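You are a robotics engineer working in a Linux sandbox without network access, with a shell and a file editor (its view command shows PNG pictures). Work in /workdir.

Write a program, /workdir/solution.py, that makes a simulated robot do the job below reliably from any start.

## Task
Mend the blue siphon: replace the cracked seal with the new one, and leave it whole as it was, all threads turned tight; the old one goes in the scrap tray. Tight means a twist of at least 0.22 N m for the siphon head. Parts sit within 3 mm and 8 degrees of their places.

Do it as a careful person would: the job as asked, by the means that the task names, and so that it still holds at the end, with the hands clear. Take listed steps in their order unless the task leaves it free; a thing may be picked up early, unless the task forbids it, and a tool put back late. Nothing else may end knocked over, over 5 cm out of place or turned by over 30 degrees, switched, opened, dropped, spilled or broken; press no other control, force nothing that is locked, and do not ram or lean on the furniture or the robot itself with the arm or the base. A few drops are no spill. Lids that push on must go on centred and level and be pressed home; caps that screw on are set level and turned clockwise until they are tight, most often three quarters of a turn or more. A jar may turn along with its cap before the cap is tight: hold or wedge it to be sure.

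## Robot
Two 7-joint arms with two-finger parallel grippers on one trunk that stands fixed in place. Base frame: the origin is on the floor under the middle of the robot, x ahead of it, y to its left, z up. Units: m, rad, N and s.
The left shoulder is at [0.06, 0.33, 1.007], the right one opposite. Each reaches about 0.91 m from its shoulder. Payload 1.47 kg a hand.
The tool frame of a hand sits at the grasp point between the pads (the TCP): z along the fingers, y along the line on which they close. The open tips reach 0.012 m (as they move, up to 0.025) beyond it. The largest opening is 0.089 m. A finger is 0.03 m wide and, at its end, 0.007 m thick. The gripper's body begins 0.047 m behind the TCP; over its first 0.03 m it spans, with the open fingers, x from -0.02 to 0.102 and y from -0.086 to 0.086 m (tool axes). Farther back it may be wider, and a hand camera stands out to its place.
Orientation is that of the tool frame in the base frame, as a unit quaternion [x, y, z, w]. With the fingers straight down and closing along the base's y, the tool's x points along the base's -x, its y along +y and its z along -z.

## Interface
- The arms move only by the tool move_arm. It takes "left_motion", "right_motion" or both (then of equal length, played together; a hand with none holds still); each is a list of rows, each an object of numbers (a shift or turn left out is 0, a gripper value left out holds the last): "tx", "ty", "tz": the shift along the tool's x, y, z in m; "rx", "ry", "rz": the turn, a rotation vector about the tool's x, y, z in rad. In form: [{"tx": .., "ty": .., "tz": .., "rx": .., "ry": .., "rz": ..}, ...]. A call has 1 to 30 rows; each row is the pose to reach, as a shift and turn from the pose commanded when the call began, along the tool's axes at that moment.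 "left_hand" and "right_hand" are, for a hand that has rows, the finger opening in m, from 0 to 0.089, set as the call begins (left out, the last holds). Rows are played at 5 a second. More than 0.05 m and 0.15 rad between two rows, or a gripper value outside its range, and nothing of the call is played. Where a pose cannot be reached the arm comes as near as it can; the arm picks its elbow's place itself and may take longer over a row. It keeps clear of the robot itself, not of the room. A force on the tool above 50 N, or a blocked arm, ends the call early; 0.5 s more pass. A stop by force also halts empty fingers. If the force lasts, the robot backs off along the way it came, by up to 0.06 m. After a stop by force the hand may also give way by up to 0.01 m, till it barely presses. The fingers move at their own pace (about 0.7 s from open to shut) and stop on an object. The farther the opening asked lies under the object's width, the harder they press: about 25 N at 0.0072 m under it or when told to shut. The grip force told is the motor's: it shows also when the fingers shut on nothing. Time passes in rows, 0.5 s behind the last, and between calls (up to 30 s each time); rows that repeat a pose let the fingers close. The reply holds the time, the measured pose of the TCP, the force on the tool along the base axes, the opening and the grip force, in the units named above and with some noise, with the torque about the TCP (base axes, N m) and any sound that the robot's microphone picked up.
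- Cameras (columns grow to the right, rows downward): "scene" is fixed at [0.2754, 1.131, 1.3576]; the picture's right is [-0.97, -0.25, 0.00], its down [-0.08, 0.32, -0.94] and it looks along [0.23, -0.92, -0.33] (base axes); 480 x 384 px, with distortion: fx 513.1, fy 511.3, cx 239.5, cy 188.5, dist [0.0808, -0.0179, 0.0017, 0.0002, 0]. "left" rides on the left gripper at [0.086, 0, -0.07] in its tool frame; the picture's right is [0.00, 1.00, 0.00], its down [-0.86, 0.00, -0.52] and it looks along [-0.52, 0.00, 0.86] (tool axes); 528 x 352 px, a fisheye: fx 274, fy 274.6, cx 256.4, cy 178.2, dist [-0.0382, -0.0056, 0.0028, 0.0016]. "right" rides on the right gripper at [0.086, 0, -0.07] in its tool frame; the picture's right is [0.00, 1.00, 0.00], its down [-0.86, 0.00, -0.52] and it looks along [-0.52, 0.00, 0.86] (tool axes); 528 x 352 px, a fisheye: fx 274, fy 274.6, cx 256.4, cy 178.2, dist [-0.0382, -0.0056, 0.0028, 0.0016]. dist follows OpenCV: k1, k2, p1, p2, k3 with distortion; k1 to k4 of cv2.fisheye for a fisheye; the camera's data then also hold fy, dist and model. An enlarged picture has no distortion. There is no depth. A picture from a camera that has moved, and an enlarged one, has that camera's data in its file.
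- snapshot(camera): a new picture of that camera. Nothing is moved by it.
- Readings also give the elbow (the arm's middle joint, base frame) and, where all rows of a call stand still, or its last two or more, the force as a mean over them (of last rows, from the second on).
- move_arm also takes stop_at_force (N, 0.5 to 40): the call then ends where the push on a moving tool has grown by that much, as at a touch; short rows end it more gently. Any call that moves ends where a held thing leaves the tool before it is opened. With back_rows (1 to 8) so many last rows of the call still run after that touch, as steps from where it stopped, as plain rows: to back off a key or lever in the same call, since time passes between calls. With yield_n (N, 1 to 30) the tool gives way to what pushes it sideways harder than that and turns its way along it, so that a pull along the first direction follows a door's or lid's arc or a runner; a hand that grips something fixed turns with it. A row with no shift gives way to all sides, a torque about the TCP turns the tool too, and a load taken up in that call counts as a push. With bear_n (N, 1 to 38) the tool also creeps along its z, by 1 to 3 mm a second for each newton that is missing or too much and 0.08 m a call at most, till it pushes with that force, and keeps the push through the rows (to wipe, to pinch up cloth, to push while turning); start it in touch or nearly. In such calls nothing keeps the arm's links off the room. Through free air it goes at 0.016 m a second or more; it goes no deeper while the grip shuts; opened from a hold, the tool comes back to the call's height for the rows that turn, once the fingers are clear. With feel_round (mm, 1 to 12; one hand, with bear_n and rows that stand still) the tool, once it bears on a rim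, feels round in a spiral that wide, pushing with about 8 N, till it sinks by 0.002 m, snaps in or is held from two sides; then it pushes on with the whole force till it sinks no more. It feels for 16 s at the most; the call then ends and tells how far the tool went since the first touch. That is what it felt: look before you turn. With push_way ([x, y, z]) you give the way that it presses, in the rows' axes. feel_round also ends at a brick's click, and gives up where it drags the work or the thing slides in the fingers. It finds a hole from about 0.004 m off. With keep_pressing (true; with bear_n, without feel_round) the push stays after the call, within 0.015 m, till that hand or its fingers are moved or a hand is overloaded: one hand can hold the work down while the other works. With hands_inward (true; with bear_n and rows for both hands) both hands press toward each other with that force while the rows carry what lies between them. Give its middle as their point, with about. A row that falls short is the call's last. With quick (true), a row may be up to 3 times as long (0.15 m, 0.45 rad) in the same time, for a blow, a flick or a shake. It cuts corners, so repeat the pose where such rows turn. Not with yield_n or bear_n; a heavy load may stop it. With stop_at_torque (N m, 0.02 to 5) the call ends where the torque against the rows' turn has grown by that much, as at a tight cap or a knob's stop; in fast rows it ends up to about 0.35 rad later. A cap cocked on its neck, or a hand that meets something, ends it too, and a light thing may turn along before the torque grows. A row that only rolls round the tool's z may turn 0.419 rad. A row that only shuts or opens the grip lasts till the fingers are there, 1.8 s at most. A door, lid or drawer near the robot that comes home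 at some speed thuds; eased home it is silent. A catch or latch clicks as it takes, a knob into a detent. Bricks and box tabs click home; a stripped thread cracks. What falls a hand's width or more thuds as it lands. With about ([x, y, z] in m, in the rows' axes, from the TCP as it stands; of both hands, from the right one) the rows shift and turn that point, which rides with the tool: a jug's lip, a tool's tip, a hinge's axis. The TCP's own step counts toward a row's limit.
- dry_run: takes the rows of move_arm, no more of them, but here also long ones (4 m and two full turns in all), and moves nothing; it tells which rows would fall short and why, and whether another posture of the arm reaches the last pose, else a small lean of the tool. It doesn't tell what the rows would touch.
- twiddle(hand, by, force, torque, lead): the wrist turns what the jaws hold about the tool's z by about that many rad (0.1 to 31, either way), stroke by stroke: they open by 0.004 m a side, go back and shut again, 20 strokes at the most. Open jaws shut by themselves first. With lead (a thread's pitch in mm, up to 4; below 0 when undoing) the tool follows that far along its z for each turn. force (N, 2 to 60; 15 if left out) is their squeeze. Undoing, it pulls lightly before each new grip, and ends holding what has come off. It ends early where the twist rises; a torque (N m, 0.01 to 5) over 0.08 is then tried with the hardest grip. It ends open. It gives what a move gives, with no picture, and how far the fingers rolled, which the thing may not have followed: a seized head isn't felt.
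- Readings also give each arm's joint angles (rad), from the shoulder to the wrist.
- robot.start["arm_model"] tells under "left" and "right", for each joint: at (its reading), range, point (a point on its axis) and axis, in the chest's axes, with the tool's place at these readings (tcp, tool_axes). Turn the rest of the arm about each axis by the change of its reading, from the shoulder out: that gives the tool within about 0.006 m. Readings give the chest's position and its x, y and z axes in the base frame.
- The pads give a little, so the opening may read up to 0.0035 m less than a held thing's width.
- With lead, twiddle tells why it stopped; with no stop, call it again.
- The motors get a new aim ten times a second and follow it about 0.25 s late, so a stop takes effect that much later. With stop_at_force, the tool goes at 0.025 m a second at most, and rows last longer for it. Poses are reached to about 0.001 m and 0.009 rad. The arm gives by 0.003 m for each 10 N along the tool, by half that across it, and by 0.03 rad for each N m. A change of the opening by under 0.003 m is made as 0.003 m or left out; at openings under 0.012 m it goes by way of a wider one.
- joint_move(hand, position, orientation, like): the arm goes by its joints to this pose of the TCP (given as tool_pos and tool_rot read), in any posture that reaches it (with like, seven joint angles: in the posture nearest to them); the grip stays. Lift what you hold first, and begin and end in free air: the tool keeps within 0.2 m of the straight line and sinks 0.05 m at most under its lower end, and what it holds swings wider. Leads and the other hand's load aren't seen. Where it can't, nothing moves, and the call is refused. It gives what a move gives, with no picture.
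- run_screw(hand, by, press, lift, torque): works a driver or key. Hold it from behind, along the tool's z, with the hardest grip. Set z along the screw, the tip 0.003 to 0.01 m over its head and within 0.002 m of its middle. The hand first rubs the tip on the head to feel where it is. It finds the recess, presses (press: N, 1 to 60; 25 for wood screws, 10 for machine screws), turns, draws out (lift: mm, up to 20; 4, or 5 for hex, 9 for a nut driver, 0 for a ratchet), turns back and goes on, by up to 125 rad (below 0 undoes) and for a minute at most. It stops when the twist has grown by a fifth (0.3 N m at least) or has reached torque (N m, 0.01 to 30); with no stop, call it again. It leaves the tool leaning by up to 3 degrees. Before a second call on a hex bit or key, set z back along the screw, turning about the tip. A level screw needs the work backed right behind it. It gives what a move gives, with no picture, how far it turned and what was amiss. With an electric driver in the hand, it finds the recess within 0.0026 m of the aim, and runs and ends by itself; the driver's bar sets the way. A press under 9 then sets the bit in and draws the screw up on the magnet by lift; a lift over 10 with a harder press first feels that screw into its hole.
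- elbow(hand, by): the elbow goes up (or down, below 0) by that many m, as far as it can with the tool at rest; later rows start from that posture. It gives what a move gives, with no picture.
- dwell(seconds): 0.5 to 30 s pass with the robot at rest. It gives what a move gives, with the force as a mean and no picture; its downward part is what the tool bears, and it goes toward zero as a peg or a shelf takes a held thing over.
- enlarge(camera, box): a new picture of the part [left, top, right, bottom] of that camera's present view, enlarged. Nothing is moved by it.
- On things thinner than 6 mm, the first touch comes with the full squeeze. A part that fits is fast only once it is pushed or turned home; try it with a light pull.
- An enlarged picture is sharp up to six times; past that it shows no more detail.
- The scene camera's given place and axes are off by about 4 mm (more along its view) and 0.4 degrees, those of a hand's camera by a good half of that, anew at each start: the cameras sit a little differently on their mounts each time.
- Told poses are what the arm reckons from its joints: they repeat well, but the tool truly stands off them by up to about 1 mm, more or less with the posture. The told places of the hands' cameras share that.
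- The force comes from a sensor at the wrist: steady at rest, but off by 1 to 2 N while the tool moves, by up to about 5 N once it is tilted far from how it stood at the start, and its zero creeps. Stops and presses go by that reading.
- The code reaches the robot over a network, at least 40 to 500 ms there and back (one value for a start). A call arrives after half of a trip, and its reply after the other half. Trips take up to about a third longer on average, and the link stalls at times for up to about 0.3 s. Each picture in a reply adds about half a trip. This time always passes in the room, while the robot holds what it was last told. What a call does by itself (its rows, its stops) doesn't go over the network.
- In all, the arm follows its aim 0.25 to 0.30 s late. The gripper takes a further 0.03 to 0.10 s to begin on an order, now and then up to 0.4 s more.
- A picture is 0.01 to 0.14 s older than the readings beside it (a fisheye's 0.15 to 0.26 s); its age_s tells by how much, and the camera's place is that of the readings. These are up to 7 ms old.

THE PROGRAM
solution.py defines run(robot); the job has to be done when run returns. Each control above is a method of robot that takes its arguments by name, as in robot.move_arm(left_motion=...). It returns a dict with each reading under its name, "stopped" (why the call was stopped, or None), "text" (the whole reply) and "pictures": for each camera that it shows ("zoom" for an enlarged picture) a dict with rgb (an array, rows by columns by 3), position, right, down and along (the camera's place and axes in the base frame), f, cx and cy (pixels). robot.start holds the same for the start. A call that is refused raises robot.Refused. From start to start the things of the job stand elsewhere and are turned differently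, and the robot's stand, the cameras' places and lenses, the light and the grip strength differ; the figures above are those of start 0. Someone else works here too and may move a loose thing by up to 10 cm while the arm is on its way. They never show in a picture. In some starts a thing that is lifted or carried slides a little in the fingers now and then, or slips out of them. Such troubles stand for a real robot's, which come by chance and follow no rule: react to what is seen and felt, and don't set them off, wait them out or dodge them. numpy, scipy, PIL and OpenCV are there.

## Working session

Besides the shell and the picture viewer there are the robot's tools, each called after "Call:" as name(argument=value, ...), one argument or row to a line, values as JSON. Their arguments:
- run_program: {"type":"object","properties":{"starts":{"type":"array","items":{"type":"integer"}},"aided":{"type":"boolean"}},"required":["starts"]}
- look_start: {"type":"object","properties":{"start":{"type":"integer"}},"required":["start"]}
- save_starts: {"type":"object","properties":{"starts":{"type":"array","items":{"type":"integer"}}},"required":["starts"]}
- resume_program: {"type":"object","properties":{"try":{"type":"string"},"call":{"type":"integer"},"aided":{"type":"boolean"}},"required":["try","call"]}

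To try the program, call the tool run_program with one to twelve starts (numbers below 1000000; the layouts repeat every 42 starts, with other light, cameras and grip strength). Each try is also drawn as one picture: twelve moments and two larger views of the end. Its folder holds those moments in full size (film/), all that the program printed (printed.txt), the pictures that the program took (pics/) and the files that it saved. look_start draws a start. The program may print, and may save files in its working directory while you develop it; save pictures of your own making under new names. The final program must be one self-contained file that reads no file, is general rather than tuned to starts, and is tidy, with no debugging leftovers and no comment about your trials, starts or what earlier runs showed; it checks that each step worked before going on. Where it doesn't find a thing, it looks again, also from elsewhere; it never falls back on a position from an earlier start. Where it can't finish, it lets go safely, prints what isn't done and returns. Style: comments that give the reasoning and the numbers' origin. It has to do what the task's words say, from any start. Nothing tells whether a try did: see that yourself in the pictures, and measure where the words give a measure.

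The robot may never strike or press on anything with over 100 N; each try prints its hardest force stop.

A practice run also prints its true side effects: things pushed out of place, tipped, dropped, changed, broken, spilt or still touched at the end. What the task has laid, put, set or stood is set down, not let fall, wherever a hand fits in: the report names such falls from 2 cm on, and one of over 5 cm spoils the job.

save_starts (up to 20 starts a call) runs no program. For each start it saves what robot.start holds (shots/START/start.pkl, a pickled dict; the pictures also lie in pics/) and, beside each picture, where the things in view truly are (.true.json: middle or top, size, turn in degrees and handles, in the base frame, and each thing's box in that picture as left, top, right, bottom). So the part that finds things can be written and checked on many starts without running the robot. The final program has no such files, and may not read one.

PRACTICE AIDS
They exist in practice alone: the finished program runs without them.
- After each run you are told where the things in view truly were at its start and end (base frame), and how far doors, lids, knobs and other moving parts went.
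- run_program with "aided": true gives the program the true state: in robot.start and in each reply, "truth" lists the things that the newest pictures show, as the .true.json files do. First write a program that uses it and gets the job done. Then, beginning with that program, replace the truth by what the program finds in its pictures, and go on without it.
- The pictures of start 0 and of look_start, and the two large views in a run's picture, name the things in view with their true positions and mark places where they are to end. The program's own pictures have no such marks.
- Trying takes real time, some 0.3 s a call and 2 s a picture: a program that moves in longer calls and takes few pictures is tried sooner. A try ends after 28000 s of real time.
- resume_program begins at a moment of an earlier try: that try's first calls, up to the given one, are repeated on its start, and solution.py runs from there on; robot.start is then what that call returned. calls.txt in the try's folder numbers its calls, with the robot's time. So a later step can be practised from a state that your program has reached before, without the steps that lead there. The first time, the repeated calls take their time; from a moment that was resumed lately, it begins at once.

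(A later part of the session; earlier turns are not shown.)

```bash
cd /workdir && cat src/p4_arm.py; cat src/hooks.py
```

```text
# ---------------------------------------------------------------------------------------------------------
# The arms
# ---------------------------------------------------------------------------------------------------------
# A pose of the TCP. At tilt 0 the fingers point down and the hand's camera looks along the bearing yaw;
# tilt leans the hand about the line on which the fingers close, so that a round part stays upright in them.
# At tilt -90 degrees the fingers are level and point along yaw, with the camera underneath.
# yaw is not wrapped, because the last joint has only one turn: it says which way round the wrist is wound.
Pose = namedtuple("Pose", "pos yaw tilt")

CAMERA = np.array([0.086, 0.0, -0.07])      # in the tool frame
ARM_SPAN = 0.648                            # shoulder to wrist at full stretch, by robot.start["arm_model"]
WRIST_BACK, WRIST_SIDE = 0.247, 0.076       # the wrist lies so far behind the TCP and beside the tool's axis
ROW_TURN = 0.14                             # the rows' limit is 0.15 rad
FELL_SHORT = "the arm fell short"


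def tool_axes(yaw, tilt=0.0):
    c, s = np.cos(yaw), np.sin(yaw)
    return np.array([[-c, -s, 0], [-s, c, 0], [0, 0, -1.0]]) @ Rotation.from_rotvec([0, tilt, 0]).as_matrix()


def raised(pose, by):
    return pose._replace(pos=pose.pos + by * UP)


def between(a, b, share):
    return Pose(*(x + (y - x) * share for x, y in zip(a, b)))


def tip_length(opening):
    """How far the finger tips reach beyond the TCP: they swing on links of 0.055, so 0.012 to 0.025."""
    return np.sqrt(0.055**2 - (opening / 2 - 0.009)**2) - 0.030


class Arm:
    """One arm, driven by poses in the base frame.

    Rows count from the pose last commanded, which no reply tells. So that pose is reckoned here (aim_pos,
    aim_axes), and drawn toward the measured one after each free move: the next move then makes up for
    what friction and rounding have left over.
    """

    def __init__(self, robot, side):
        self.robot, self.side = robot, side
        self.sign = 1 if side == "left" else -1
        self.shoulder = np.array([0.06, 0.33 * self.sign, 1.007])
        self.read(robot.start)
        self.aim_pos, self.aim_axes = self.pos, self.axes
        self.opening = self.width
        self.pose = Pose(self.pos, self.wound(self.pos, self.measured_yaw(0.0)), 0.0)
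        self.load = None            # the part in the fingers
        self.grip = None            # and how it lies in the tool frame
        self.camera_error = None    # tool frame; known once the camera has seen a thing from two sides

    def read(self, reply):
        self.pos = np.array(reply[self.side + "_tool_pos"], float)
        self.axes = Rotation.from_quat(reply[self.side + "_tool_rot"]).as_matrix()
        self.joints = np.array(reply[self.side + "_joint angles"], float)
        self.twist = reply[self.side + "_ft_torque"][2]               # against a clockwise turn
        self.width = reply[self.side + "_grip_width"]
        self.gripping = reply[self.side + "_gripper_force"] > 2       # empty fingers read under 0.5 N

    def measured_yaw(self, near):
        return near + wrap(yaw_of(self.axes) - near)

    def hold(self, part, lie):
        """Note a part as gripped. The pads have drawn it to the middle between them."""
        grip = Lie(self.axes.T @ (lie.foot - self.pos), self.axes.T @ lie.axes)
        self.load, self.grip = part, grip.shifted([0, -middle(part, grip)[1], 0])

    def carried(self):
        return Lie(self.pos + self.axes @ self.grip.foot, self.axes @ self.grip.axes)

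    def balls(self):
        """Balls that cover the hand and its load."""
        return np.vstack([hand_balls(self.opening)] + ([part_balls(self.load, self.grip)] if self.load else []))

    # What the arm can do ---------------------------------------------------------------------------------

    def yaw_range(self, pos, margin=20 * DEG):
        """The last joint stops where the camera comes round between the hand and the shoulder."""
        middle = bearing(pos - self.shoulder) + self.sign * np.pi
        return middle - np.pi + margin, middle + np.pi - margin

    def wound(self, pos, yaw):
        """The same yaw, as the wrist has to be wound for it."""
        middle = np.mean(self.yaw_range(pos))
        return middle + wrap(yaw - middle)

    def yaws_like(self, pos, yaw, step, margin=20 * DEG):
        """The yaws within that range that differ from this one by whole steps."""
        low, high = self.yaw_range(pos, margin)
        return np.arange(low + (yaw - low) % step, high, step)

    def slack(self, pose):
        """How much farther the arm could stretch."""
        along = tool_axes(pose.yaw, pose.tilt)[:, 2]
        way = pose.pos - WRIST_BACK * along - self.shoulder
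        lengthwise = way @ along
        return ARM_SPAN - np.hypot(lengthwise, np.linalg.norm(way - lengthwise * along) - WRIST_SIDE)

    def within_reach(self, pose):
        """The pose, drawn in toward the shoulder as far as the arm needs."""
        inward = at(heading(bearing(self.shoulder - pose.pos)), 0.0)
        for _ in range(3):
            pose = pose._replace(pos=pose.pos + inward * max(0.0, 0.006 - self.slack(pose)))
        return pose

    # Moving ----------------------------------------------------------------------------------------------

    def play(self, poses, opening=None, **options):
        """One call of move_arm through these poses. Returns why it stopped early, or None."""
        rows = [np.r_[self.aim_axes.T @ (pose.pos - self.aim_pos),
                      Rotation.from_matrix(self.aim_axes.T @ tool_axes(pose.yaw, pose.tilt)).as_rotvec()]
                for pose in poses]
        options[self.side + "_motion"] = [dict(zip(("tx", "ty", "tz", "rx", "ry", "rz"), map(float, row)))
                                          for row in rows]
        if opening is not None:
            options[self.side + "_hand"] = self.opening = float(opening)
        reply = self.robot.move_arm(**options)
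        self.read(reply)
        first, last = self.pose, poses[-1]
        stopped = reply["stopped"]
        if stopped or np.linalg.norm(self.pos - last.pos) > 0.008:
            yaw = self.measured_yaw((first.yaw + last.yaw) / 2)
            tilt = np.arctan2(self.axes[2, 0], -self.axes[2, 2])
            self.pose, self.aim_pos, self.aim_axes = Pose(self.pos, yaw, tilt), self.pos, self.axes
            stopped = stopped or FELL_SHORT
        else:
            self.pose, self.aim_pos, self.aim_axes = last, last.pos, tool_axes(last.yaw, last.tilt)
        if self.load and ("left the tool" in (stopped or "") or not self.gripping):
            raise Dropped(f"the {self.load.name} has slipped out of the fingers")
        return stopped

    def go(self, goal, step=0.035, free=True, opening=None, **options):
        """Go straight to a pose. free: nothing pushes on the tool, so its reading shows the aim's error."""
        start = self.pose
        turn = np.hypot(goal.yaw - start.yaw, goal.tilt - start.tilt)
        count = int(np.ceil(max(np.linalg.norm(goal.pos - start.pos) / step, turn / ROW_TURN, 1e-9)))
        poses = [self.within_reach(between(start, goal, i / count)) for i in range(1, count)] + [goal]
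        # 20 rows turn by less than half a turn, beyond which a rotation vector is ambiguous.
        size = int(np.ceil(count / np.ceil(count / (20 if turn > 2.8 else 30))))
        for first in range(0, count, size):
            stopped = self.play(poses[first:first + size], opening if first == 0 else None, **options)
            if stopped:
                return stopped
        if free:
            self.aim_pos = self.aim_pos + 0.6 * (self.pos - self.aim_pos)
            error = Rotation.from_matrix(self.axes @ self.aim_axes.T).as_rotvec()
            self.aim_axes = Rotation.from_rotvec(0.4 * error).as_matrix() @ self.aim_axes
        return None

    @property
    def twisted(self):
        """Joints 1 and 3 drift in opposite ways when the elbow passes over the shoulder. They end at 3.05,
        and in that posture reaching out by 0.15 m takes joint 1 another 0.7 rad on. The elbow is straight at
        0.47; beyond that, it soon meets its end as the hand comes in."""
        return abs(self.joints[0]) > 2.3 or abs(self.joints[2]) > 2.9 or self.joints[3] < 0.47

    def untwist(self):
        """Swing into the plain posture, with shoulder, elbow and wrist in one upright plane. Needs free air."""
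        pose = self.pose
        like = [-self.sign * bearing(pose.pos - self.shoulder), 0.4, 0.0, 1.6, 0.0, 1.3,
                self.sign * (pose.yaw - np.mean(self.yaw_range(pose.pos)))]
        turn = Rotation.from_matrix(tool_axes(pose.yaw, pose.tilt))
        self.read(self.robot.joint_move(hand=self.side, position=pose.pos.tolist(),
                                        orientation=turn.as_quat().tolist(), like=np.array(like).tolist()))
        self.aim_pos, self.aim_axes = self.pos, self.axes

    def fingers(self, opening):
        """Set the opening with the arm at rest; the fingers need up to 1.1 s, four rows and the pause after."""
        self.opening = float(opening)
        order = {self.side + "_motion": [dict(tx=0.0)] * 4, self.side + "_hand": self.opening}
        for _ in range(2):          # a jolt may stop the call, and the fingers with it
            reply = self.robot.move_arm(**order)
            self.read(reply)
            if not reply["stopped"]:
                break
            self.aim_pos, self.aim_axes = self.pos, self.axes

    def press(self, push, turn=0.0, **options):
        """Bear down with this force, then turn under it. The tool stays wherever that leaves it."""
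        shares = (0, 0, 0) + (0, 0, 1 / 3, 2 / 3, 1) * bool(turn)
        options[self.side + "_motion"] = [dict(rz=-turn * share) for share in shares]
        self.read(self.robot.move_arm(bear_n=push, **options))
        self.pose = self.pose._replace(pos=self.pos, yaw=self.measured_yaw(self.pose.yaw))
        self.aim_pos, self.aim_axes = self.pos, self.axes

    # Looking ---------------------------------------------------------------------------------------------

    def camera_shift(self):
        return np.zeros(3) if self.camera_error is None else self.axes @ self.camera_error

    def steady(self):
        """A picture is up to 0.26 s older than its readings, and the arm creeps on for about a second."""
        self.read(self.robot.dwell(seconds=0.8))

    def snapshot(self):
        self.steady()
        return View(self.robot.snapshot(camera=self.side)["pictures"][self.side], self.camera_shift())

    def close_up(self, point, radius):
        """An enlarged picture of a ball about this point."""
        lens = dict(self.robot.start["pictures"][self.side])
        # The camera looks 31 degrees inward from the fingers' direction.
        mount = np.array([[0, -0.856, -0.517], [1, 0, 0], [0, -0.517, 0.856]])
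        lens["position"] = self.pos + self.axes @ CAMERA
        lens["right"], lens["down"], lens["along"] = (self.axes @ mount).T
        view = View(lens)
        if not view.sees(point):
            return self.snapshot()
        half = max(lens["f"] * radius / np.linalg.norm(point - view.position), 40)
        size = np.array(view.rgb.shape[1::-1])
        box = np.r_[np.maximum(view.project(point) - half, 0), np.minimum(view.project(point) + half, size)]
        self.steady()
        reply = self.robot.enlarge(camera=self.side, box=[float(edge) for edge in box])
        return View(reply["pictures"]["zoom"], self.camera_shift())


# ---------------------------------------------------------------------------------------------------------
# Room for the hand
# ---------------------------------------------------------------------------------------------------------
Column = namedtuple("Column", "xy radius bottom top")

# Balls (x, y, z, radius in the tool frame) that cover the camera with its strut, the body and the wrist.
BODY_BALLS = [(*CAMERA, 0.026), (0.06, 0, -0.105, 0.02), (-0.045, 0, -0.13, 0.028), (0, 0, -0.2, 0.05),
              (0, 0, -0.25, 0.05)] + [(0, y, z, 0.042) for y in (-0.018, 0.018) for z in (-0.1, -0.15)]


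def hand_balls(opening, tips=True):
    """Balls that cover the hand; without tips, only what lies behind the fingers."""
    balls = BODY_BALLS + [(0, side * (opening / 2 + 0.022), -0.06, 0.022) for side in (-1, 1)]
    if tips:
        for side in (-1, 1):
            balls.append((0, side * (opening / 2 + 0.012), -0.015, 0.017))
            balls += [(x, side * (opening / 2 + 0.005), tip_length(opening) - 0.008, 0.008) for x in (-0.008, 0.008)]
    return np.array(balls, float)


def part_balls(part, lie):
    """Balls that cover a part. The head's lever and spout stand out by 0.06, on opposite sides."""
    balls = np.array([(0, 0, part.radius, part.radius)])
    if part is HEAD:
        balls = np.array([(0, 0, 0.026, 0.031), (0, 0, 0.045, 0.026)]
                         + [(x, 0, z, 0.018) for x in (-0.045, 0.045) for z in (0.037, 0.062)])
    return np.c_[lie.place(balls[:, :3]), balls[:, 3]]


def clearance(poses, balls, columns, board):
    """For each pose, the least gap between the balls and the columns or the instruction board."""
    centres = np.array([pose.pos + balls[:, :3] @ tool_axes(pose.yaw, pose.tilt).T for pose in poses])
    # The board's foot runs across the table at x = board; it leans back by more than 25 degrees.
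    gaps = (board - centres[..., 0]) * np.cos(25 * DEG) + (centres[..., 2] - TABLE) * np.sin(25 * DEG)
    for column in columns:
        beside = np.linalg.norm(centres[..., :2] - column.xy, axis=-1) - column.radius
        over = np.maximum(centres[..., 2] - column.top, column.bottom - centres[..., 2])
        outside = np.hypot(np.maximum(beside, 0), np.maximum(over, 0))
        gaps = np.minimum(gaps, outside + np.minimum(np.maximum(beside, over), 0))
    return (gaps - balls[:, 3]).min(axis=1)




# ======== practice only ========
import json, traceback, time
np.set_printoptions(precision=1, suppress=True, linewidth=220)
TRUE_NAME = {"head": "siphon head", "valve": "brass valve", "cracked seal": "cracked seal", "new seal": "new seal", "flask": "siphon flask", "scrap tray": "scrap tray"}
MID = {"head": .035, "valve": .0125, "cracked seal": .009, "new seal": .009, "flask": -.074, "scrap tray": .014}
class Spy:
    def __init__(s, r):
        s._r = r; s.start = r.start; s.truth = {}; s.n = 0; s.log = open("moves.txt", "w"); s.ev = open("log.txt", "w"); s.looks = []; s._note(r.start); s.fresh = []; s.Refused = r.Refused
    def _note(s, rep):
        for t in rep.get("truth", []): s.truth[t["name"]] = t
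    prev = None
    def watch(s, name):
        names = ("siphon flask", "new seal", "brass valve")
        if not all(n in s.fresh for n in names[1:]) or min(s.truth[n]["centre"][2] for n in names[1:]) < 0.9: s.prev = None; return
        f, a, b = (s.truth[n] for n in names)
        now = np.array([a["yaw"] - f["yaw"], b["yaw"] - f["yaw"], a["tilt"], b["tilt"]])
        s.inner = (a["centre"], a["tilt"], b["centre"], b["tilt"], s.n)
        if s.prev is not None and np.abs((now - s.prev + 180) % 360 - 180).max() > 3.5: s.say("KICK", now - s.prev, s.inner, s.truth.get("siphon head", {}).get("centre"))
        s.prev = now
    inner = None
    def say(s, *a):
        line = " ".join(("%.2f" % x if isinstance(x, float) else str(x)) for x in (s.n,) + a)
        s.ev.write(line + "\n"); s.ev.flush()
    def __getattr__(s, name):
        f = getattr(s._r, name)
        def g(**kw):
            rep = s.last = f(**kw); s.n += 1; s._note(rep); s.fresh = [t["name"] for t in rep.get("truth", [])]
            s.watch(name)
            if name == "move_arm":
                h = "left" if "left_motion" in kw else "right"
                R = Rotation.from_quat(rep[h + "_tool_rot"]).as_matrix()
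                extra = [k for k in rep if "joints allow" not in k and not k.startswith(('left_', 'right_', 'chest', 'time', 'stopped', 'text', 'truth', 'pictures', 'arm_model', 'stops so'))]
                line = f"{s.n} t{rep['time']} {h[0]} n{len(kw[h+'_motion'])} {rep[h+'_tool_pos']} yaw {np.degrees(np.arctan2(-R[0,1],R[1,1])):.1f} tilt {np.degrees(np.arctan2(R[2,0],-R[2,2])):.1f} F{rep[h+'_contact_force']} T{rep[h+'_ft_torque']} w{rep[h+'_grip_width']} {rep[h+'_gripper_force']} q{rep[h+'_joint angles']} el{rep[h+'_elbow']} {(rep['stopped'] or '')[:200]} {[(k, rep[k]) for k in extra]}"
                s.log.write(line + "\n"); s.log.flush()
                if extra or (rep["stopped"] and "stop_at_force" not in kw): s.say("  !", h, (rep["stopped"] or "")[:200], [(k, rep[k]) for k in extra])
            return rep
        return g
_look = Bench.look
def look(self, arm, thing, guess, pose):
    view, lie = _look(self, arm, thing, guess, pose); r = self.robot
    t = r.truth.get(TRUE_NAME[thing.name]) if TRUE_NAME[thing.name] in r.fresh else None
    r.looks.append(dict(call=r.n, side=arm.side, kind=thing.name, tag="top", guess=guess.foot.tolist(), gaxes=guess.axes.tolist(), truth=t, pos=arm.pos.tolist(), axes=arm.axes.tolist(), cam=list(map(float, view.picture["position"])), b=None if arm.camera_error is None else arm.camera_error.tolist()))
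    json.dump(r.looks, open("looks.json", "w"))
    if lie is None: r.say("look", arm.side[0], thing.name, "NONE", t and (t["centre"], t.get("tilt")))
    else:
        c = lie.place(MID[thing.name] * UP)
        r.say("look", arm.side[0], thing.name, "yaw %.0f" % (arm.pose.yaw / DEG), c * 1000, "y %.1f lean %.0f" % (yaw_of(lie.axes) / DEG, np.arccos(min(lie.axes[2, 2], 1)) / DEG), "q", LASTQ[-1:], "dguess", (lie.foot - guess.foot) * 1000, *(("err", (c - t["centre"]) * 1000, t["yaw"], t.get("tilt")) if t else ()))
    return view, lie
Bench.look = look
LASTQ = []
_settle = settle
def settle(*a):
    r = _settle(*a); LASTQ.append(round(float(r[0]), 2)); return r
def logged(cls, name, show=lambda self, res: res):
    f = getattr(cls, name)
    def g(self, *a, **k):
        res = f(self, *a, **k)
        self.robot.say(name, *[getattr(x, "name", getattr(x, "side", x if isinstance(x, str) else "")) for x in a], "->", show(self, res)); return res
    setattr(cls, name, g)
logged(Bench, "calibrate", lambda s, r: [a.camera_error if a.camera_error is None else a.camera_error * 1000 for a in s.arms])
logged(Bench, "scan", lambda s, r: [x.foot * 1000 for x in r])
logged(Job, "choose_hand", lambda s, r: r and (r[0][0].side, round(r[0][1].yaw / DEG), round(r[0][1].tilt / DEG)))
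logged(Job, "take"); logged(Job, "move"); logged(Job, "recover"); logged(Job, "set_head_on"); logged(Job, "screw_head_down")
logged(Job, "lower", lambda s, r: round(float(r) * 1000, 1))
_edge = Thing.is_on_edge
SPY = []
def is_on_edge(self, short):
    SPY[0].say("  tap", round(float(short) * 1000, 1)); return _edge(self, short)
Thing.is_on_edge = is_on_edge
logged(Job, "leave_head", lambda s, r: round(s.undone / DEG))
logged(Job, "seating_yaw", lambda s, r: r and round(r / DEG))
import pickle
THINGS = {t.name: t for t in (HEAD, VALVE, NEW_SEAL, OLD_SEAL, NECK, TRAY)}
def dump(j):
    st = dict(lies={t.name: tuple(l) for t, l in j.lies.items()}, stack=[t.name for t in j.stack], bare=np.packbits(j.bare), turner=j.turner.side,
              plain={k: getattr(j, k) for k in ("dish", "board", "first_yaw", "undone", "failed_grips")},
              arms=[dict(pose=tuple(a.pose), plain={k: getattr(a, k) for k in ("aim_pos", "aim_axes", "opening", "camera_error")}) for a in j.arms])
    pickle.dump(st, open("state_%d.pkl" % j.robot.n, "wb"))
_step = Job.step
def step(self):
    dump(self); return _step(self)
Job.step = step
_untwist = Arm.untwist
def untwist(self):
    q = self.joints
    try: _untwist(self)
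    except Exception as e: self.robot.say("untwist refused", repr(e)); raise
    self.robot.say("untwist", self.side, q, "->", self.joints, (self.pos - self.pose.pos) * 1000)
Arm.untwist = untwist
def restore(robot, st):
    robot.start.setdefault("pictures", {})
    for c in ("left", "right"): robot.start["pictures"].update(robot.snapshot(camera=c)["pictures"])
    robot.start.update({k: v for k, v in robot.dwell(seconds=0.5).items() if k != "pictures"})
    j = Job(Spy(robot)); SPY.append(j.robot)
    j.lies = {THINGS[n]: Lie(*l) for n, l in st["lies"].items()}; j.stack = [THINGS[n] for n in st["stack"]]
    j.bare = np.unpackbits(st["bare"])[:FIELD.shape[0] * FIELD.shape[1]].reshape(FIELD.shape[:2]) > 0
    j.__dict__.update(st["plain"])
    for a, s in zip(j.arms, st["arms"]): a.pose = Pose(*s["pose"]); a.__dict__.update(s["plain"])
    j.turner, j.holder = j.arms if st["turner"] == "left" else j.arms[::-1]
    return j
_mend = Job.mend
def mend(self):
    try: _mend(self)
    except Exception:
        self.robot.say(traceback.format_exc()); raise
    finally: self.robot.say("calls", self.robot.n)
Job.mend = mend
_run = run
def run(robot):
    r = Spy(robot); SPY.append(r); _run(r)
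    T = r.truth
    if "new seal" in T: print("rel", (T["new seal"]["yaw"] - T["siphon flask"]["yaw"]) % 30, r.n)
```

```bash
cd /workdir && sed -n 1,470p src/p5_job.py
```

```text
# ---------------------------------------------------------------------------------------------------------
# The work place: where things are, and how the hands get about among them
# ---------------------------------------------------------------------------------------------------------
# A part is carried with the opening asked this far under its width: 16 N on metal, 6 N on rubber. Fingers
# asked to shut farther would snap after a part that slips, and shoot it away like a cherry stone.
PINCH = 0.003
CLAMP = 0.01            # the full force, for turning the head and holding the flask against that
HOVER = 0.04            # the hand stops this far above a grip or a set-down
BITE = 0.004            # the finger tips reach this far past a part's band: 0.002 short of what it sits in
# Where a thing lies in the tool frame when it is measured: 13 degrees off straight below the camera, which is
# as near as the picture's edge allows. A wrong height then shifts the result by under a quarter of itself.
SIGHT = np.array([0.055, 0.0, 0.065])


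def has_heading(part, lie):
    """Whether the part, as it lies, has to be gripped at certain yaws only."""
    return part is HEAD or abs(lie.axes[2, 2]) < np.cos(8 * DEG)


def grip_heading(part, lie):
    """The hand's yaw, up to half turns, at which the fingers close square to the part's axis.

    They go between lever and spout of a standing head. One that is upside down is gripped across those, so
    that tilting the hand lays it on its side.
    """
    if part is HEAD and not fallen(part, lie):
        return yaw_of(lie.axes)
    if part is HEAD and lie.axes[2, 2] < np.cos(155 * DEG):
        return yaw_of(lie.axes) + np.pi / 2
    return bearing(lie.axes[:, 2])


def handle(part, lie):
    """The point at which the part is gripped, and its width there: a fallen head's collar, clear of the spout."""
    if fallen(part, lie):
        return lie.place(0.01 * UP), 0.0505
    return middle(part, lie), part.width


def endwise(axis):
    """Whether the fingers close along a part whose axis in the tool frame is this."""
    return abs(axis[1]) > 0.7


def grip_pose(part, lie, yaw, tilt, aside=0.0):
    """The pose that has the part's handle between the finger tips, so far off their middle, their corner clear."""
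    along, (band, width) = tool_axes(yaw, tilt)[:, 2], handle(part, lie)
    tips = band + BITE * along + at(aside * heading(yaw), 0.0)
    lowest = band[2] - BITE
    if not lie.upright and band[2] < TABLE + 0.1:
        lowest = floor_of(part, lie) + 0.001
    tips[2] = max(tips[2], lowest + 0.015 * abs(np.sin(tilt)))      # a finger is 0.03 wide
    return Pose(tips - tip_length(width) * along, yaw, tilt)


class Bench:
    def __init__(self, robot):
        self.robot = robot
        self.arms = [Arm(robot, "left"), Arm(robot, "right")]
        self.lies = {}              # by thing; a part in a hand has none
        self.stack = [NECK, OLD_SEAL, VALVE, HEAD]      # what is home in the flask, from the bottom up
        self.dish = None
        self.bare = None            # the cells of FIELD where nothing stands
        self.board = None
        self.clutter = {}           # by small part on the table: columns for what was last seen right next to it
        self.failed_grips = []      # place and yaw of each

    @property
    def flask(self):
        return self.lies[NECK].foot[:2]

    def survey(self):
        """Find flask, tray and new seal roughly: in the first pictures, else in more from other places."""
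        views = [View(picture) for picture in self.robot.start["pictures"].values()]
        for x, y in ((None, None), (0.42, 0.3), (0.33, 0.36), (0.52, 0.22)):
            if x:
                views = [View(self.robot.snapshot(camera="scene")["pictures"]["scene"])]
                for arm in self.arms:
                    pos = np.array([x, y * arm.sign, 1.22])
                    arm.go(arm.within_reach(Pose(pos, arm.wound(pos, bearing([0.7 - x, -y * arm.sign])), 0.0)))
                    views.append(arm.snapshot())
            flask = spot_flask(views)
            if flask is None:
                continue
            self.bare = bare_table(views, flask)
            tray, self.dish = spot_tray(views, self.bare), spot_new_seal(views, self.bare)
            if tray is not None and self.dish is not None:
                self.board = spot_board(self.bare)
                self.lies = {thing: resting(thing, flask, thing.seat) for thing in self.stack}
                self.lies[TRAY] = resting(TRAY, tray, TABLE)
                self.lies[NEW_SEAL] = resting(NEW_SEAL, self.dish, LINER, dish_yaw(views, self.dish))
                return
        raise Unfinished("the siphon, the new seal or the scrap tray is nowhere to be seen")

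    def support(self, point):
        """What a part at this point is on."""
        if point[2] > TABLE + 0.1:
            return "flask"
        if apart(point, self.lies[TRAY].foot) < 0.05:
            return "tray"
        return "dish" if apart(point, self.dish) < 0.04 else "table"

    def on_table(self, xy, margin):
        """Whether the place is on the table, and in front of the board, which has drawings of all the parts."""
        near = np.linalg.norm(FIELD - xy, axis=-1) < margin
        return (near & (inland(self.bare) > 0) & (FIELD[..., 0] < self.board)).any()

    def columns(self, *skipped):
        """What the hands have to keep clear of."""
        # Other people's things, such as a grate, may lie anywhere on the table; they are up to 0.025 high.
        things = [("table", Column(np.zeros(2), 2.0, 0.0, TABLE)),
                  ("others", Column(np.zeros(2), 2.0, 0.0, TABLE + 0.025)),
                  ("tray", Column(self.lies[TRAY].foot[:2], TRAY.radius, TABLE, TABLE + TRAY.top)),
                  ("dish", Column(self.dish, 0.061, TABLE, TABLE + 0.012))]
        things += [("flask", Column(self.flask, radius, TABLE, TABLE + top))
                   for radius, top in ((0.044, 0.1), (0.033, 0.117), (0.022, 0.178))]
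        for part in (HEAD, VALVE, OLD_SEAL, NEW_SEAL):
            if part in self.lies:
                lie = self.lies[part]
                heights = lie.place(part.corners())[:, 2]
                things.append((part, Column(middle(part, lie)[:2], part.radius, heights.min(), heights.max())))
                if part is HEAD:        # the dome, the lever and the spout
                    things += [(part, Column(lie.place([x, 0, 0.05])[:2], 0.012 if x else 0.025,
                                             heights.min() + 0.02 * lie.upright, heights.max()))
                               for x in (0.0, -0.05, -0.033, 0.033, 0.05)]
        return [column for name, column in things if name not in skipped]

    # Getting about ---------------------------------------------------------------------------------------

    def cross(self, arm, goal):
        """Go to a pose: straight if the way is clear, else up, across and down, no higher than needed."""
        balls, columns, start = arm.balls(), self.columns(), arm.pose
        # A load goes up and down straight, clear of whatever stands round its place.
        for level in (max if arm.load else min)(start.pos[2], goal.pos[2]) + np.arange(0, 0.4, 0.01):
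            # Turning a hand that is tilted far would flip its wrist over, so it tilts only at the ends.
            corners = [arm.within_reach(Pose(at(end.pos, max(level, end.pos[2])), end.yaw, min(end.tilt, 20 * DEG)))
                       for end in (start, goal)]
            way = [arm.within_reach(between(*corners, share)) for share in np.linspace(0, 1, 30)]
            if clearance(way, balls, columns, self.board).min() > 0.015:
                break
        detours = [corner for corner, end in zip(corners, (start, goal))
                   if np.linalg.norm(corner.pos - end.pos) > 0.004 or corner.tilt < end.tilt]
        for leg in detours + [goal]:
            stopped = arm.go(leg, step=0.025 if arm.load else 0.04)
            if stopped:
                return stopped
        return None

    def travel(self, arm, goal):
        """Arrive at a pose with room left in the joints."""
        start = arm.pose
        stopped = self.cross(arm, goal)
        if stopped == FELL_SHORT or arm.twisted:
            for pose in (arm.pose, start, self.rest_pose(arm)) * 2:
                # At this height a load that sinks by 0.05 in the swing still passes over the siphon.
                if not self.cross(arm, arm.within_reach(Pose(at(pose.pos, 1.13), pose.yaw, 0.0))):
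                    with suppress(self.robot.Refused):
                        arm.untwist()
                        break
            stopped = self.cross(arm, goal)
        if stopped:
            raise Unfinished(f"the {arm.side} arm was stopped on its way: {stopped}")

    @staticmethod
    def rest_pose(arm):
        """Out of the other hand's way, with the camera toward the work."""
        pos = np.array([0.31, 0.40 * arm.sign, 1.15])
        return Pose(pos, arm.wound(pos, -55 * DEG * arm.sign), 0.0)

    def parked(self, arm):
        return apart(arm.pose.pos, self.rest_pose(arm).pos) < 0.01

    def park(self, arm):
        if not self.parked(arm):
            self.travel(arm, self.rest_pose(arm))

    def other(self, arm):
        return self.arms[arm is self.arms[0]]

    def stances(self, arm, part, lie, tilt, yaws=None):
        """Pairs of cost and pose, the best first, with which this arm can hold the part as it lies."""
        band = middle(part, lie)
        if yaws is None:
            yaws = np.arange(*arm.yaw_range(band), 10 * DEG)
        if not len(yaws):
            return []
        touched = [part, self.support(band), "table", "others"] + self.stack * (self.support(band) == "flask")
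        near, asides = [], [0.0]
        if part in self.clutter and lie is self.lies.get(part):
            # What was seen next to the part is more exact than the round columns for the square tray and dish.
            near = self.clutter[part]
            touched += ["tray", "dish"] * bool(near)
            # If it has rolled against something, it has to be taken with the edges of the wide fingers; but
            # not with one that the tilt lifts by more than 0.0025.
            asides += [aside for aside in (0.006, -0.006, 0.011, -0.011) if aside * tilt < 0.0025]
        yaws, asides = np.array(list(product(yaws, asides))).T
        poses = [grip_pose(part, lie, yaw, tilt, aside) for yaw, aside in zip(yaws, asides)]
        body = clearance(poses, hand_balls(part.gape, tips=False), self.columns(part, "others"), self.board)
        # The tips, open and shut, may come closer than the body: they go down by feel.
        fingers = np.vstack([hand_balls(part.gape), hand_balls(part.width)])
        tips = clearance(poses, fingers, near + self.columns(*touched), self.board)
        slack = np.array([min(arm.slack(pose), arm.slack(raised(pose, HOVER))) for pose in poses])
        # A centimetre less room or reach than is comfortable weighs as much as a whole turn of the wrist.
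        cost = (100 * np.maximum(0.03 - np.minimum(body, tips), 0) + 100 * np.maximum(0.02 - slack, 0)
                + np.abs(yaws - arm.pose.yaw) / (2 * np.pi) + 500 * np.abs(asides))
        # After all others come grips whose tips may land on something, and then those that have failed here.
        cost += (tips < 0) * (100 - 10000 * tips)
        for xy, yaw in self.failed_grips:
            cost += 200 * (apart(xy, band) < 0.01) * (np.abs(np.sin(yaws - yaw)) < 0.3)
        return [(cost[i], poses[i]) for i in np.argsort(cost) if body[i] > 0.003 and slack[i] > 0.006]

    # Measuring -------------------------------------------------------------------------------------------

    def look_poses(self, arm, point, yaw, radius):
        """The poses that have the point on the line of SIGHT, from as near as there is room, yaw's first."""
        balls, columns = arm.balls(), self.columns()
        yaws = sorted(arm.yaws_like(point, yaw, 10 * DEG, 15 * DEG), key=lambda y: abs(y - yaw))
        best = []
        # A tilted hand reaches farther. At SIGHT itself, the picture's edge lies 0.045 from the point.
        for tilt, distance in product((0, 13, 26, 39), (1.0, 1.4, 1.8, 2.2)):
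            sight = CAMERA + distance * max(1.0, radius / 0.045) * (SIGHT - CAMERA)
            poses = [Pose(point - tool_axes(y, tilt * DEG) @ sight, y, tilt * DEG) for y in yaws]
            gaps = clearance(poses, balls, columns, self.board)
            poses = [pose for pose, gap in zip(poses, gaps) if gap > 0.012 and arm.slack(pose) > 0.006]
            best = max(best, poses, key=len)
            if len(best) > 4:
                break
        return best

    def look(self, arm, thing, guess, pose):
        """From this pose: the view, and the thing's lie in it or None."""
        self.travel(arm, pose)
        view = arm.close_up(guess.place(thing.top * UP), 0.075 if thing is HEAD else thing.radius + 0.025)
        return view, recognise(view, thing, guess, 0.035 if thing is HEAD else 0.025)

    def calibrate(self, arm, thing, guess, poses):
        """Find how far the camera is off its told place, from two sides of a thing of known height."""
        pair = max(((a, b) for a in poses for b in poses),
                   key=lambda pair: abs(wrap(pair[0].yaw - pair[1].yaw)) - 0.1 * abs(pair[1].yaw - poses[0].yaw)
                   - 0.05 * abs(pair[0].yaw - arm.pose.yaw))
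        axes, feet = [], []
        for pose in pair:
            lie = self.look(arm, thing, guess, pose)[1]
            if lie is None or not lie.upright:
                return
            axes.append(arm.axes)
            feet.append(lie.foot)
        # The error turns with the hand while the thing stays: feet[i] + axes[i] @ error is the same twice.
        error = np.linalg.solve(np.vstack([(axes[0] - axes[1])[:2], axes[0][2] + axes[1][2]]),
                                np.r_[(feet[1] - feet[0])[:2], 2 * guess.foot[2] - feet[0][2] - feet[1][2]])
        if np.linalg.norm(error) < 0.012:           # any more, and the thing was moved in between
            arm.camera_error = error

    def note_clutter(self, view, thing, lie):
        self.clutter.pop(thing, None)
        if thing in (VALVE, OLD_SEAL, NEW_SEAL) and floor_of(thing, lie) < TABLE + 0.001:
            table = FIELD[inland(self.bare) > 0.016]        # beyond its edge, it is the floor that shows
            self.clutter[thing] = [Column(xy, 0.003, TABLE, TABLE + TRAY.top) for xy in clutter(view, thing, lie)
                                   if np.linalg.norm(table - xy, axis=-1).min() < CELL]

    def measure(self, arm, thing, guess, yaw):
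        """The thing's lie, if it is near the guess, else None."""
        for _ in range(4):
            poses = self.look_poses(arm, guess.place(thing.top * UP), yaw, thing.radius)
            if not poses:
                return None
            view, lie = self.look(arm, thing, guess, poses[0])
            if guess.upright and not (lie and lie.upright):
                # Glare or a shadow's edge can spoil one view, so a second one from the side decides.
                side = min(poses, key=lambda pose: abs(abs(pose.yaw - poses[0].yaw) - np.pi / 2))
                second = self.look(arm, thing, guess, side)
                view, lie = second if second[1] else (view, lie)
            if lie is None:
                return None
            # A fallen head's size tells its height to 0.004; the grip had better be too deep than too shallow.
            floor = max(floor_of(thing, lie) - 0.004, TABLE) if fallen(thing, lie) else floor_of(thing, guess)
            lie = levelled(view, thing, lie, floor)
            self.note_clutter(view, thing, lie)
            centred = apart(middle(thing, lie), middle(thing, guess)) < 0.008
            if arm.camera_error is None and lie.upright and len(poses) > 4:
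                self.calibrate(arm, thing, lie, self.look_poses(arm, lie.place(thing.top * UP), yaw, thing.radius))
            elif centred:
                break
            guess = lie
        return lie

    def scan(self, arm, thing, xy, floor, yaw):
        """The likeliest lies of the thing, up to three, that a wide look around xy shows."""
        point = at(xy, floor + thing.top)
        poses = self.look_poses(arm, point, yaw, 0.1)
        if not poses:
            return []
        self.travel(arm, poses[0])
        view = arm.close_up(point, 0.13 + thing.radius)
        rests = [[resting(thing, xy, floor, yaw * DEG) for yaw in thing.yaws]]
        rests += [all_round(thing, xy, floor, lean, roll) for lean, roll in thing.rests if lean >= 90]
        fits = [fit for lies in rests for fit in match(view, shape_of(thing, lies[0]), lies, 0.12, count=3)]
        found = []
        for score, lie in sorted(fits, key=lambda fit: -fit[0]):
            xy = middle(thing, lie)[:2]
            if (score > 0.4 and self.on_table(xy, 0.02) and all(apart(xy, other.foot) > 0.025 for other in found)
                    and not wrong_paint(view, thing, lie)):
                if floor < TABLE + 0.1 and thing.rests:     # the table's paint round it tells what it lies on
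                    ring = at(xy + (thing.radius + 0.009) * heading(np.arange(0, 360, 10) * DEG).T, TABLE)
                    floor = TABLE if view.share("table", ring[None]).mean() > 0.25 else LINER
                found.append(resting(thing, xy, floor))
        return found[:3]

    def guesses(self, arm, thing, yaw):
        """Where to look for a thing: at its place, around that from two sides, then all over the table."""
        last = self.lies[thing]
        yield last
        xy, floor = middle(thing, last)[:2], floor_of(thing, last)
        fields = [(xy, floor, 0.0), (xy, floor, np.pi)]
        if thing is not NECK:
            fields += [(xy, TABLE, 0.0), (xy, TABLE, np.pi)] * bool(floor > TABLE + 0.1)
            grid = sorted(square(xy, 0.54, 0.18).reshape(-1, 2), key=lambda centre: apart(centre, xy))
            fields += [(centre, TABLE, 0.0) for centre in grid[1:]]
        for centre, floor, turn in fields:
            if self.on_table(centre, 0.09):
                yield from self.scan(arm, thing, centre, floor, arm.wound(at(centre, 0), yaw + turn))

    def find(self, arm, thing, yaw=None):
        """Bring the thing's lie up to date, also where it has been moved or has fallen."""
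        yaw = arm.pose.yaw if yaw is None else yaw
        for guess in self.guesses(arm, thing, yaw):
            lie = self.measure(arm, thing, guess, yaw)
            if lie is not None:
                self.lies[thing] = lie
                if thing is NEW_SEAL and abs(lie.foot[2] - LINER) < 0.001 and self.support(lie.foot) == "table":
                    self.dish = lie.foot[:2]        # the dish has been moved with the seal in it
                return lie
        raise Unfinished(f"the {thing.name} is nowhere to be seen")

    def shift_flask(self, by):
        for thing in self.stack:
            self.lies[thing] = self.lies[thing].shifted(at(by, 0.0))

    def find_flask(self, arm, yaw=None):
        """Follow the flask by the uppermost thing that is home in it. Each keeps its own place in its play."""
        while True:
            thing = self.stack[-1]
            before = self.lies[thing]
            lie = self.find(arm, thing, yaw)
            if lie.upright and abs(lie.foot[2] - before.foot[2]) < 0.001:
                self.shift_flask(lie.foot - before.foot)
                self.lies[thing] = lie
                return
            self.stack.pop()

    def free_spots(self, arm, part):
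        """Pairs of cost and place, the best first, where this arm can set the part down with room all round."""
        room = cv2.distanceTransform(self.bare.astype(np.uint8), cv2.DIST_L2, 5) * CELL
        for column in self.columns("table", "others"):
            room = np.minimum(room, np.linalg.norm(FIELD - column.xy, axis=-1) - column.radius)
        # Room counts up to what the open fingers take. A part that slips may bounce and roll, so the way to the
        # table's edge counts too, and so does lying beyond 0.62, up to where a hand reaches at any tilt that
        # righting takes. Among equals the shorter way from the flask wins.
        far = np.linalg.norm(FIELD - arm.shoulder[:2], axis=-1)
        score = (np.minimum(room, part.gape / 2 + 0.045) + 0.3 * np.minimum(inland(self.bare), 0.2)
                 - 0.4 * np.maximum(far - 0.62, 0) - 0.1 * np.linalg.norm(FIELD - self.flask, axis=-1))
        score[room < part.gape / 2 + 0.015] = -1
        while score.max() > -1:
            xy, best = peak(score, FIELD)
            score[np.linalg.norm(FIELD - xy, axis=-1) < 0.025] = -1
            yield -100 * best, xy


# ---------------------------------------------------------------------------------------------------------
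# The job
# ---------------------------------------------------------------------------------------------------------
def righting_tilt(axis):
    """The hand's tilt at which a part stands upright whose axis in the tool frame is this."""
    return np.arctan2(axis[0], -axis[2])


def table_tilt(axis):
    """The nearest to that at which the camera (below -25 degrees) and the wrist (over 55) stay off the table."""
    return 0.0 if endwise(axis) else np.clip(righting_tilt(axis), -25 * DEG, 55 * DEG)


class Job(Bench):
    def __init__(self, robot):
        super().__init__(robot)
        self.turner = self.holder = None
        self.holding = False        # the holder is at the flask
        self.first_yaw = None       # of the head, as it was found
        self.undone = 0.0           # how far the head is turned back from tight
        self.tight = False          # the head is back on, and tight

    # Taking ----------------------------------------------------------------------------------------------

    @staticmethod
    def grip_yaws(arm, part, lie):
        """The yaws at which the part can be gripped: square to its axis, and askew in case room or reach is tight."""
        if part is not HEAD:
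            return arm.yaws_like(lie.foot, grip_heading(part, lie), 10 * DEG, 12 * DEG) if not lie.upright else None
        # The lever stays between the fingers up to 18 degrees off.
        skews = np.array([0] if fallen(part, lie) else [0, -15, 15]) * DEG
        return np.concatenate([arm.yaws_like(lie.foot, grip_heading(part, lie) + skew, np.pi, 12 * DEG)
                               for skew in skews])

    def choose_hand(self, part, goal):
        """Pairs of arm and pose, the best first, to take the part so that it can be set down at its goal."""
        lie = self.lies[part]
        target = {"flask": resting(part, self.flask, part.seat), "tray": resting(part, self.lies[TRAY].foot, LINER)}
        tilts = (0, 4, -4, 8, -8, 12, -12, 16, -16, 24, 32) if lie.upright else (0, 12, -12, 20, -20, 25, -25, 35, 50)
        options = []
        for arm in self.arms:
            for tilt in np.array(tilts) * DEG:
                ends = self.stances(arm, part, target[goal], tilt)[:1] if goal in target else [(0.0, None)]
                for cost, pose in self.stances(arm, part, lie, tilt, self.grip_yaws(arm, part, lie)) * len(ends):
                    cost += ends[0][0] + abs(tilt) / (4 * DEG) + 1.5 * self.parked(arm)
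                    axis = tool_axes(pose.yaw, tilt).T @ lie.axes[:, 2]
                    if part is HEAD:
                        cost += 3 * abs(np.sin(pose.yaw - grip_heading(part, lie)))
                    if endwise(axis):       # this only gets it away from something that it has rolled against
                        cost += 70
                    elif goal == "table":   # any lean that the hand can't take out may topple the part again
                        cost += (abs(righting_tilt(axis) - table_tilt(axis)) + abs(axis[1])) / (2 * DEG)
                    options.append((cost, arm, pose))
        return [option[1:] for option in sorted(options, key=lambda option: option[0])]

    def hover(self, arm, pose, least):
        """The lowest place over the pose at which the hand is clear of everything. From there it goes by feel."""
        poses = [arm.within_reach(raised(pose, height)) for height in np.arange(least, 0.16, 0.01)]
        gaps = clearance(poses, arm.balls(), self.columns(), self.board)
        return next((above for above, gap in zip(poses, gaps) if gap > 0.01), poses[-1])

    def close_on(self, arm, part, pose, squeeze):
        """From above, go down round the part and grip it. Where that fails, go back up."""
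        hover, lie = arm.pose, self.lies[part]
        # A part that lies askew between the fingers may stay so, or be pushed square. Where they stop at more
        # than either width, they have caught something else with it.
        span = np.ptp(lie.place(part.corners()) @ arm.axes[:, 1])
        width = span if endwise(arm.axes.T @ lie.axes[:, 2]) else handle(part, lie)[1]
        widest = width + 0.005 if part is HEAD else max(width, span) + 0.002
        # A stop at force takes effect 0.25 s late, so the rows are short.
        if not (arm.go(raised(pose, HOVER / 2), step=0.005, stop_at_force=6)
                or arm.go(pose, step=0.005, stop_at_force=6)):
            arm.fingers(width - squeeze)
            if not arm.gripping:
                arm.fingers(arm.opening - PINCH)
            if arm.gripping and width - 0.005 < arm.width < widest:
                return True
            arm.fingers(part.gape)
        self.failed_grips.append((middle(part, lie), pose.yaw))
        arm.go(hover, step=0.01)
        return False

    def take(self, arm, part, pose):
        """Measure the part and lift it, with about this pose. False if it isn't as it was thought to be."""
        self.park(self.other(arm))
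        if arm.opening != part.gape:
            arm.fingers(part.gape)
        for again in (False, True):
            before = self.lies[part]
            if part in self.stack:
                self.find_flask(arm, pose.yaw)
            elif self.check(arm, part, pose.yaw):
                return False
            lie = self.lies[part]
            turn = wrap(2 * (grip_heading(part, lie) - grip_heading(part, before))) / 2 * has_heading(part, lie)
            moved = apart(middle(part, lie), middle(part, before))
            if moved > (0.003 if again else 0.02) or lie.upright != before.upright or abs(turn) > 10 * DEG:
                return False
            aside = (pose.pos - grip_pose(part, before, pose.yaw, pose.tilt).pos)[:2] @ heading(pose.yaw)
            pose = grip_pose(part, lie, pose.yaw + turn, pose.tilt, aside)
            self.travel(arm, self.hover(arm, pose, HOVER + (0.02 if part is HEAD else 0.0)))
            # It may have been moved while the hand was on its way. If it doesn't show here, but is measured at
```

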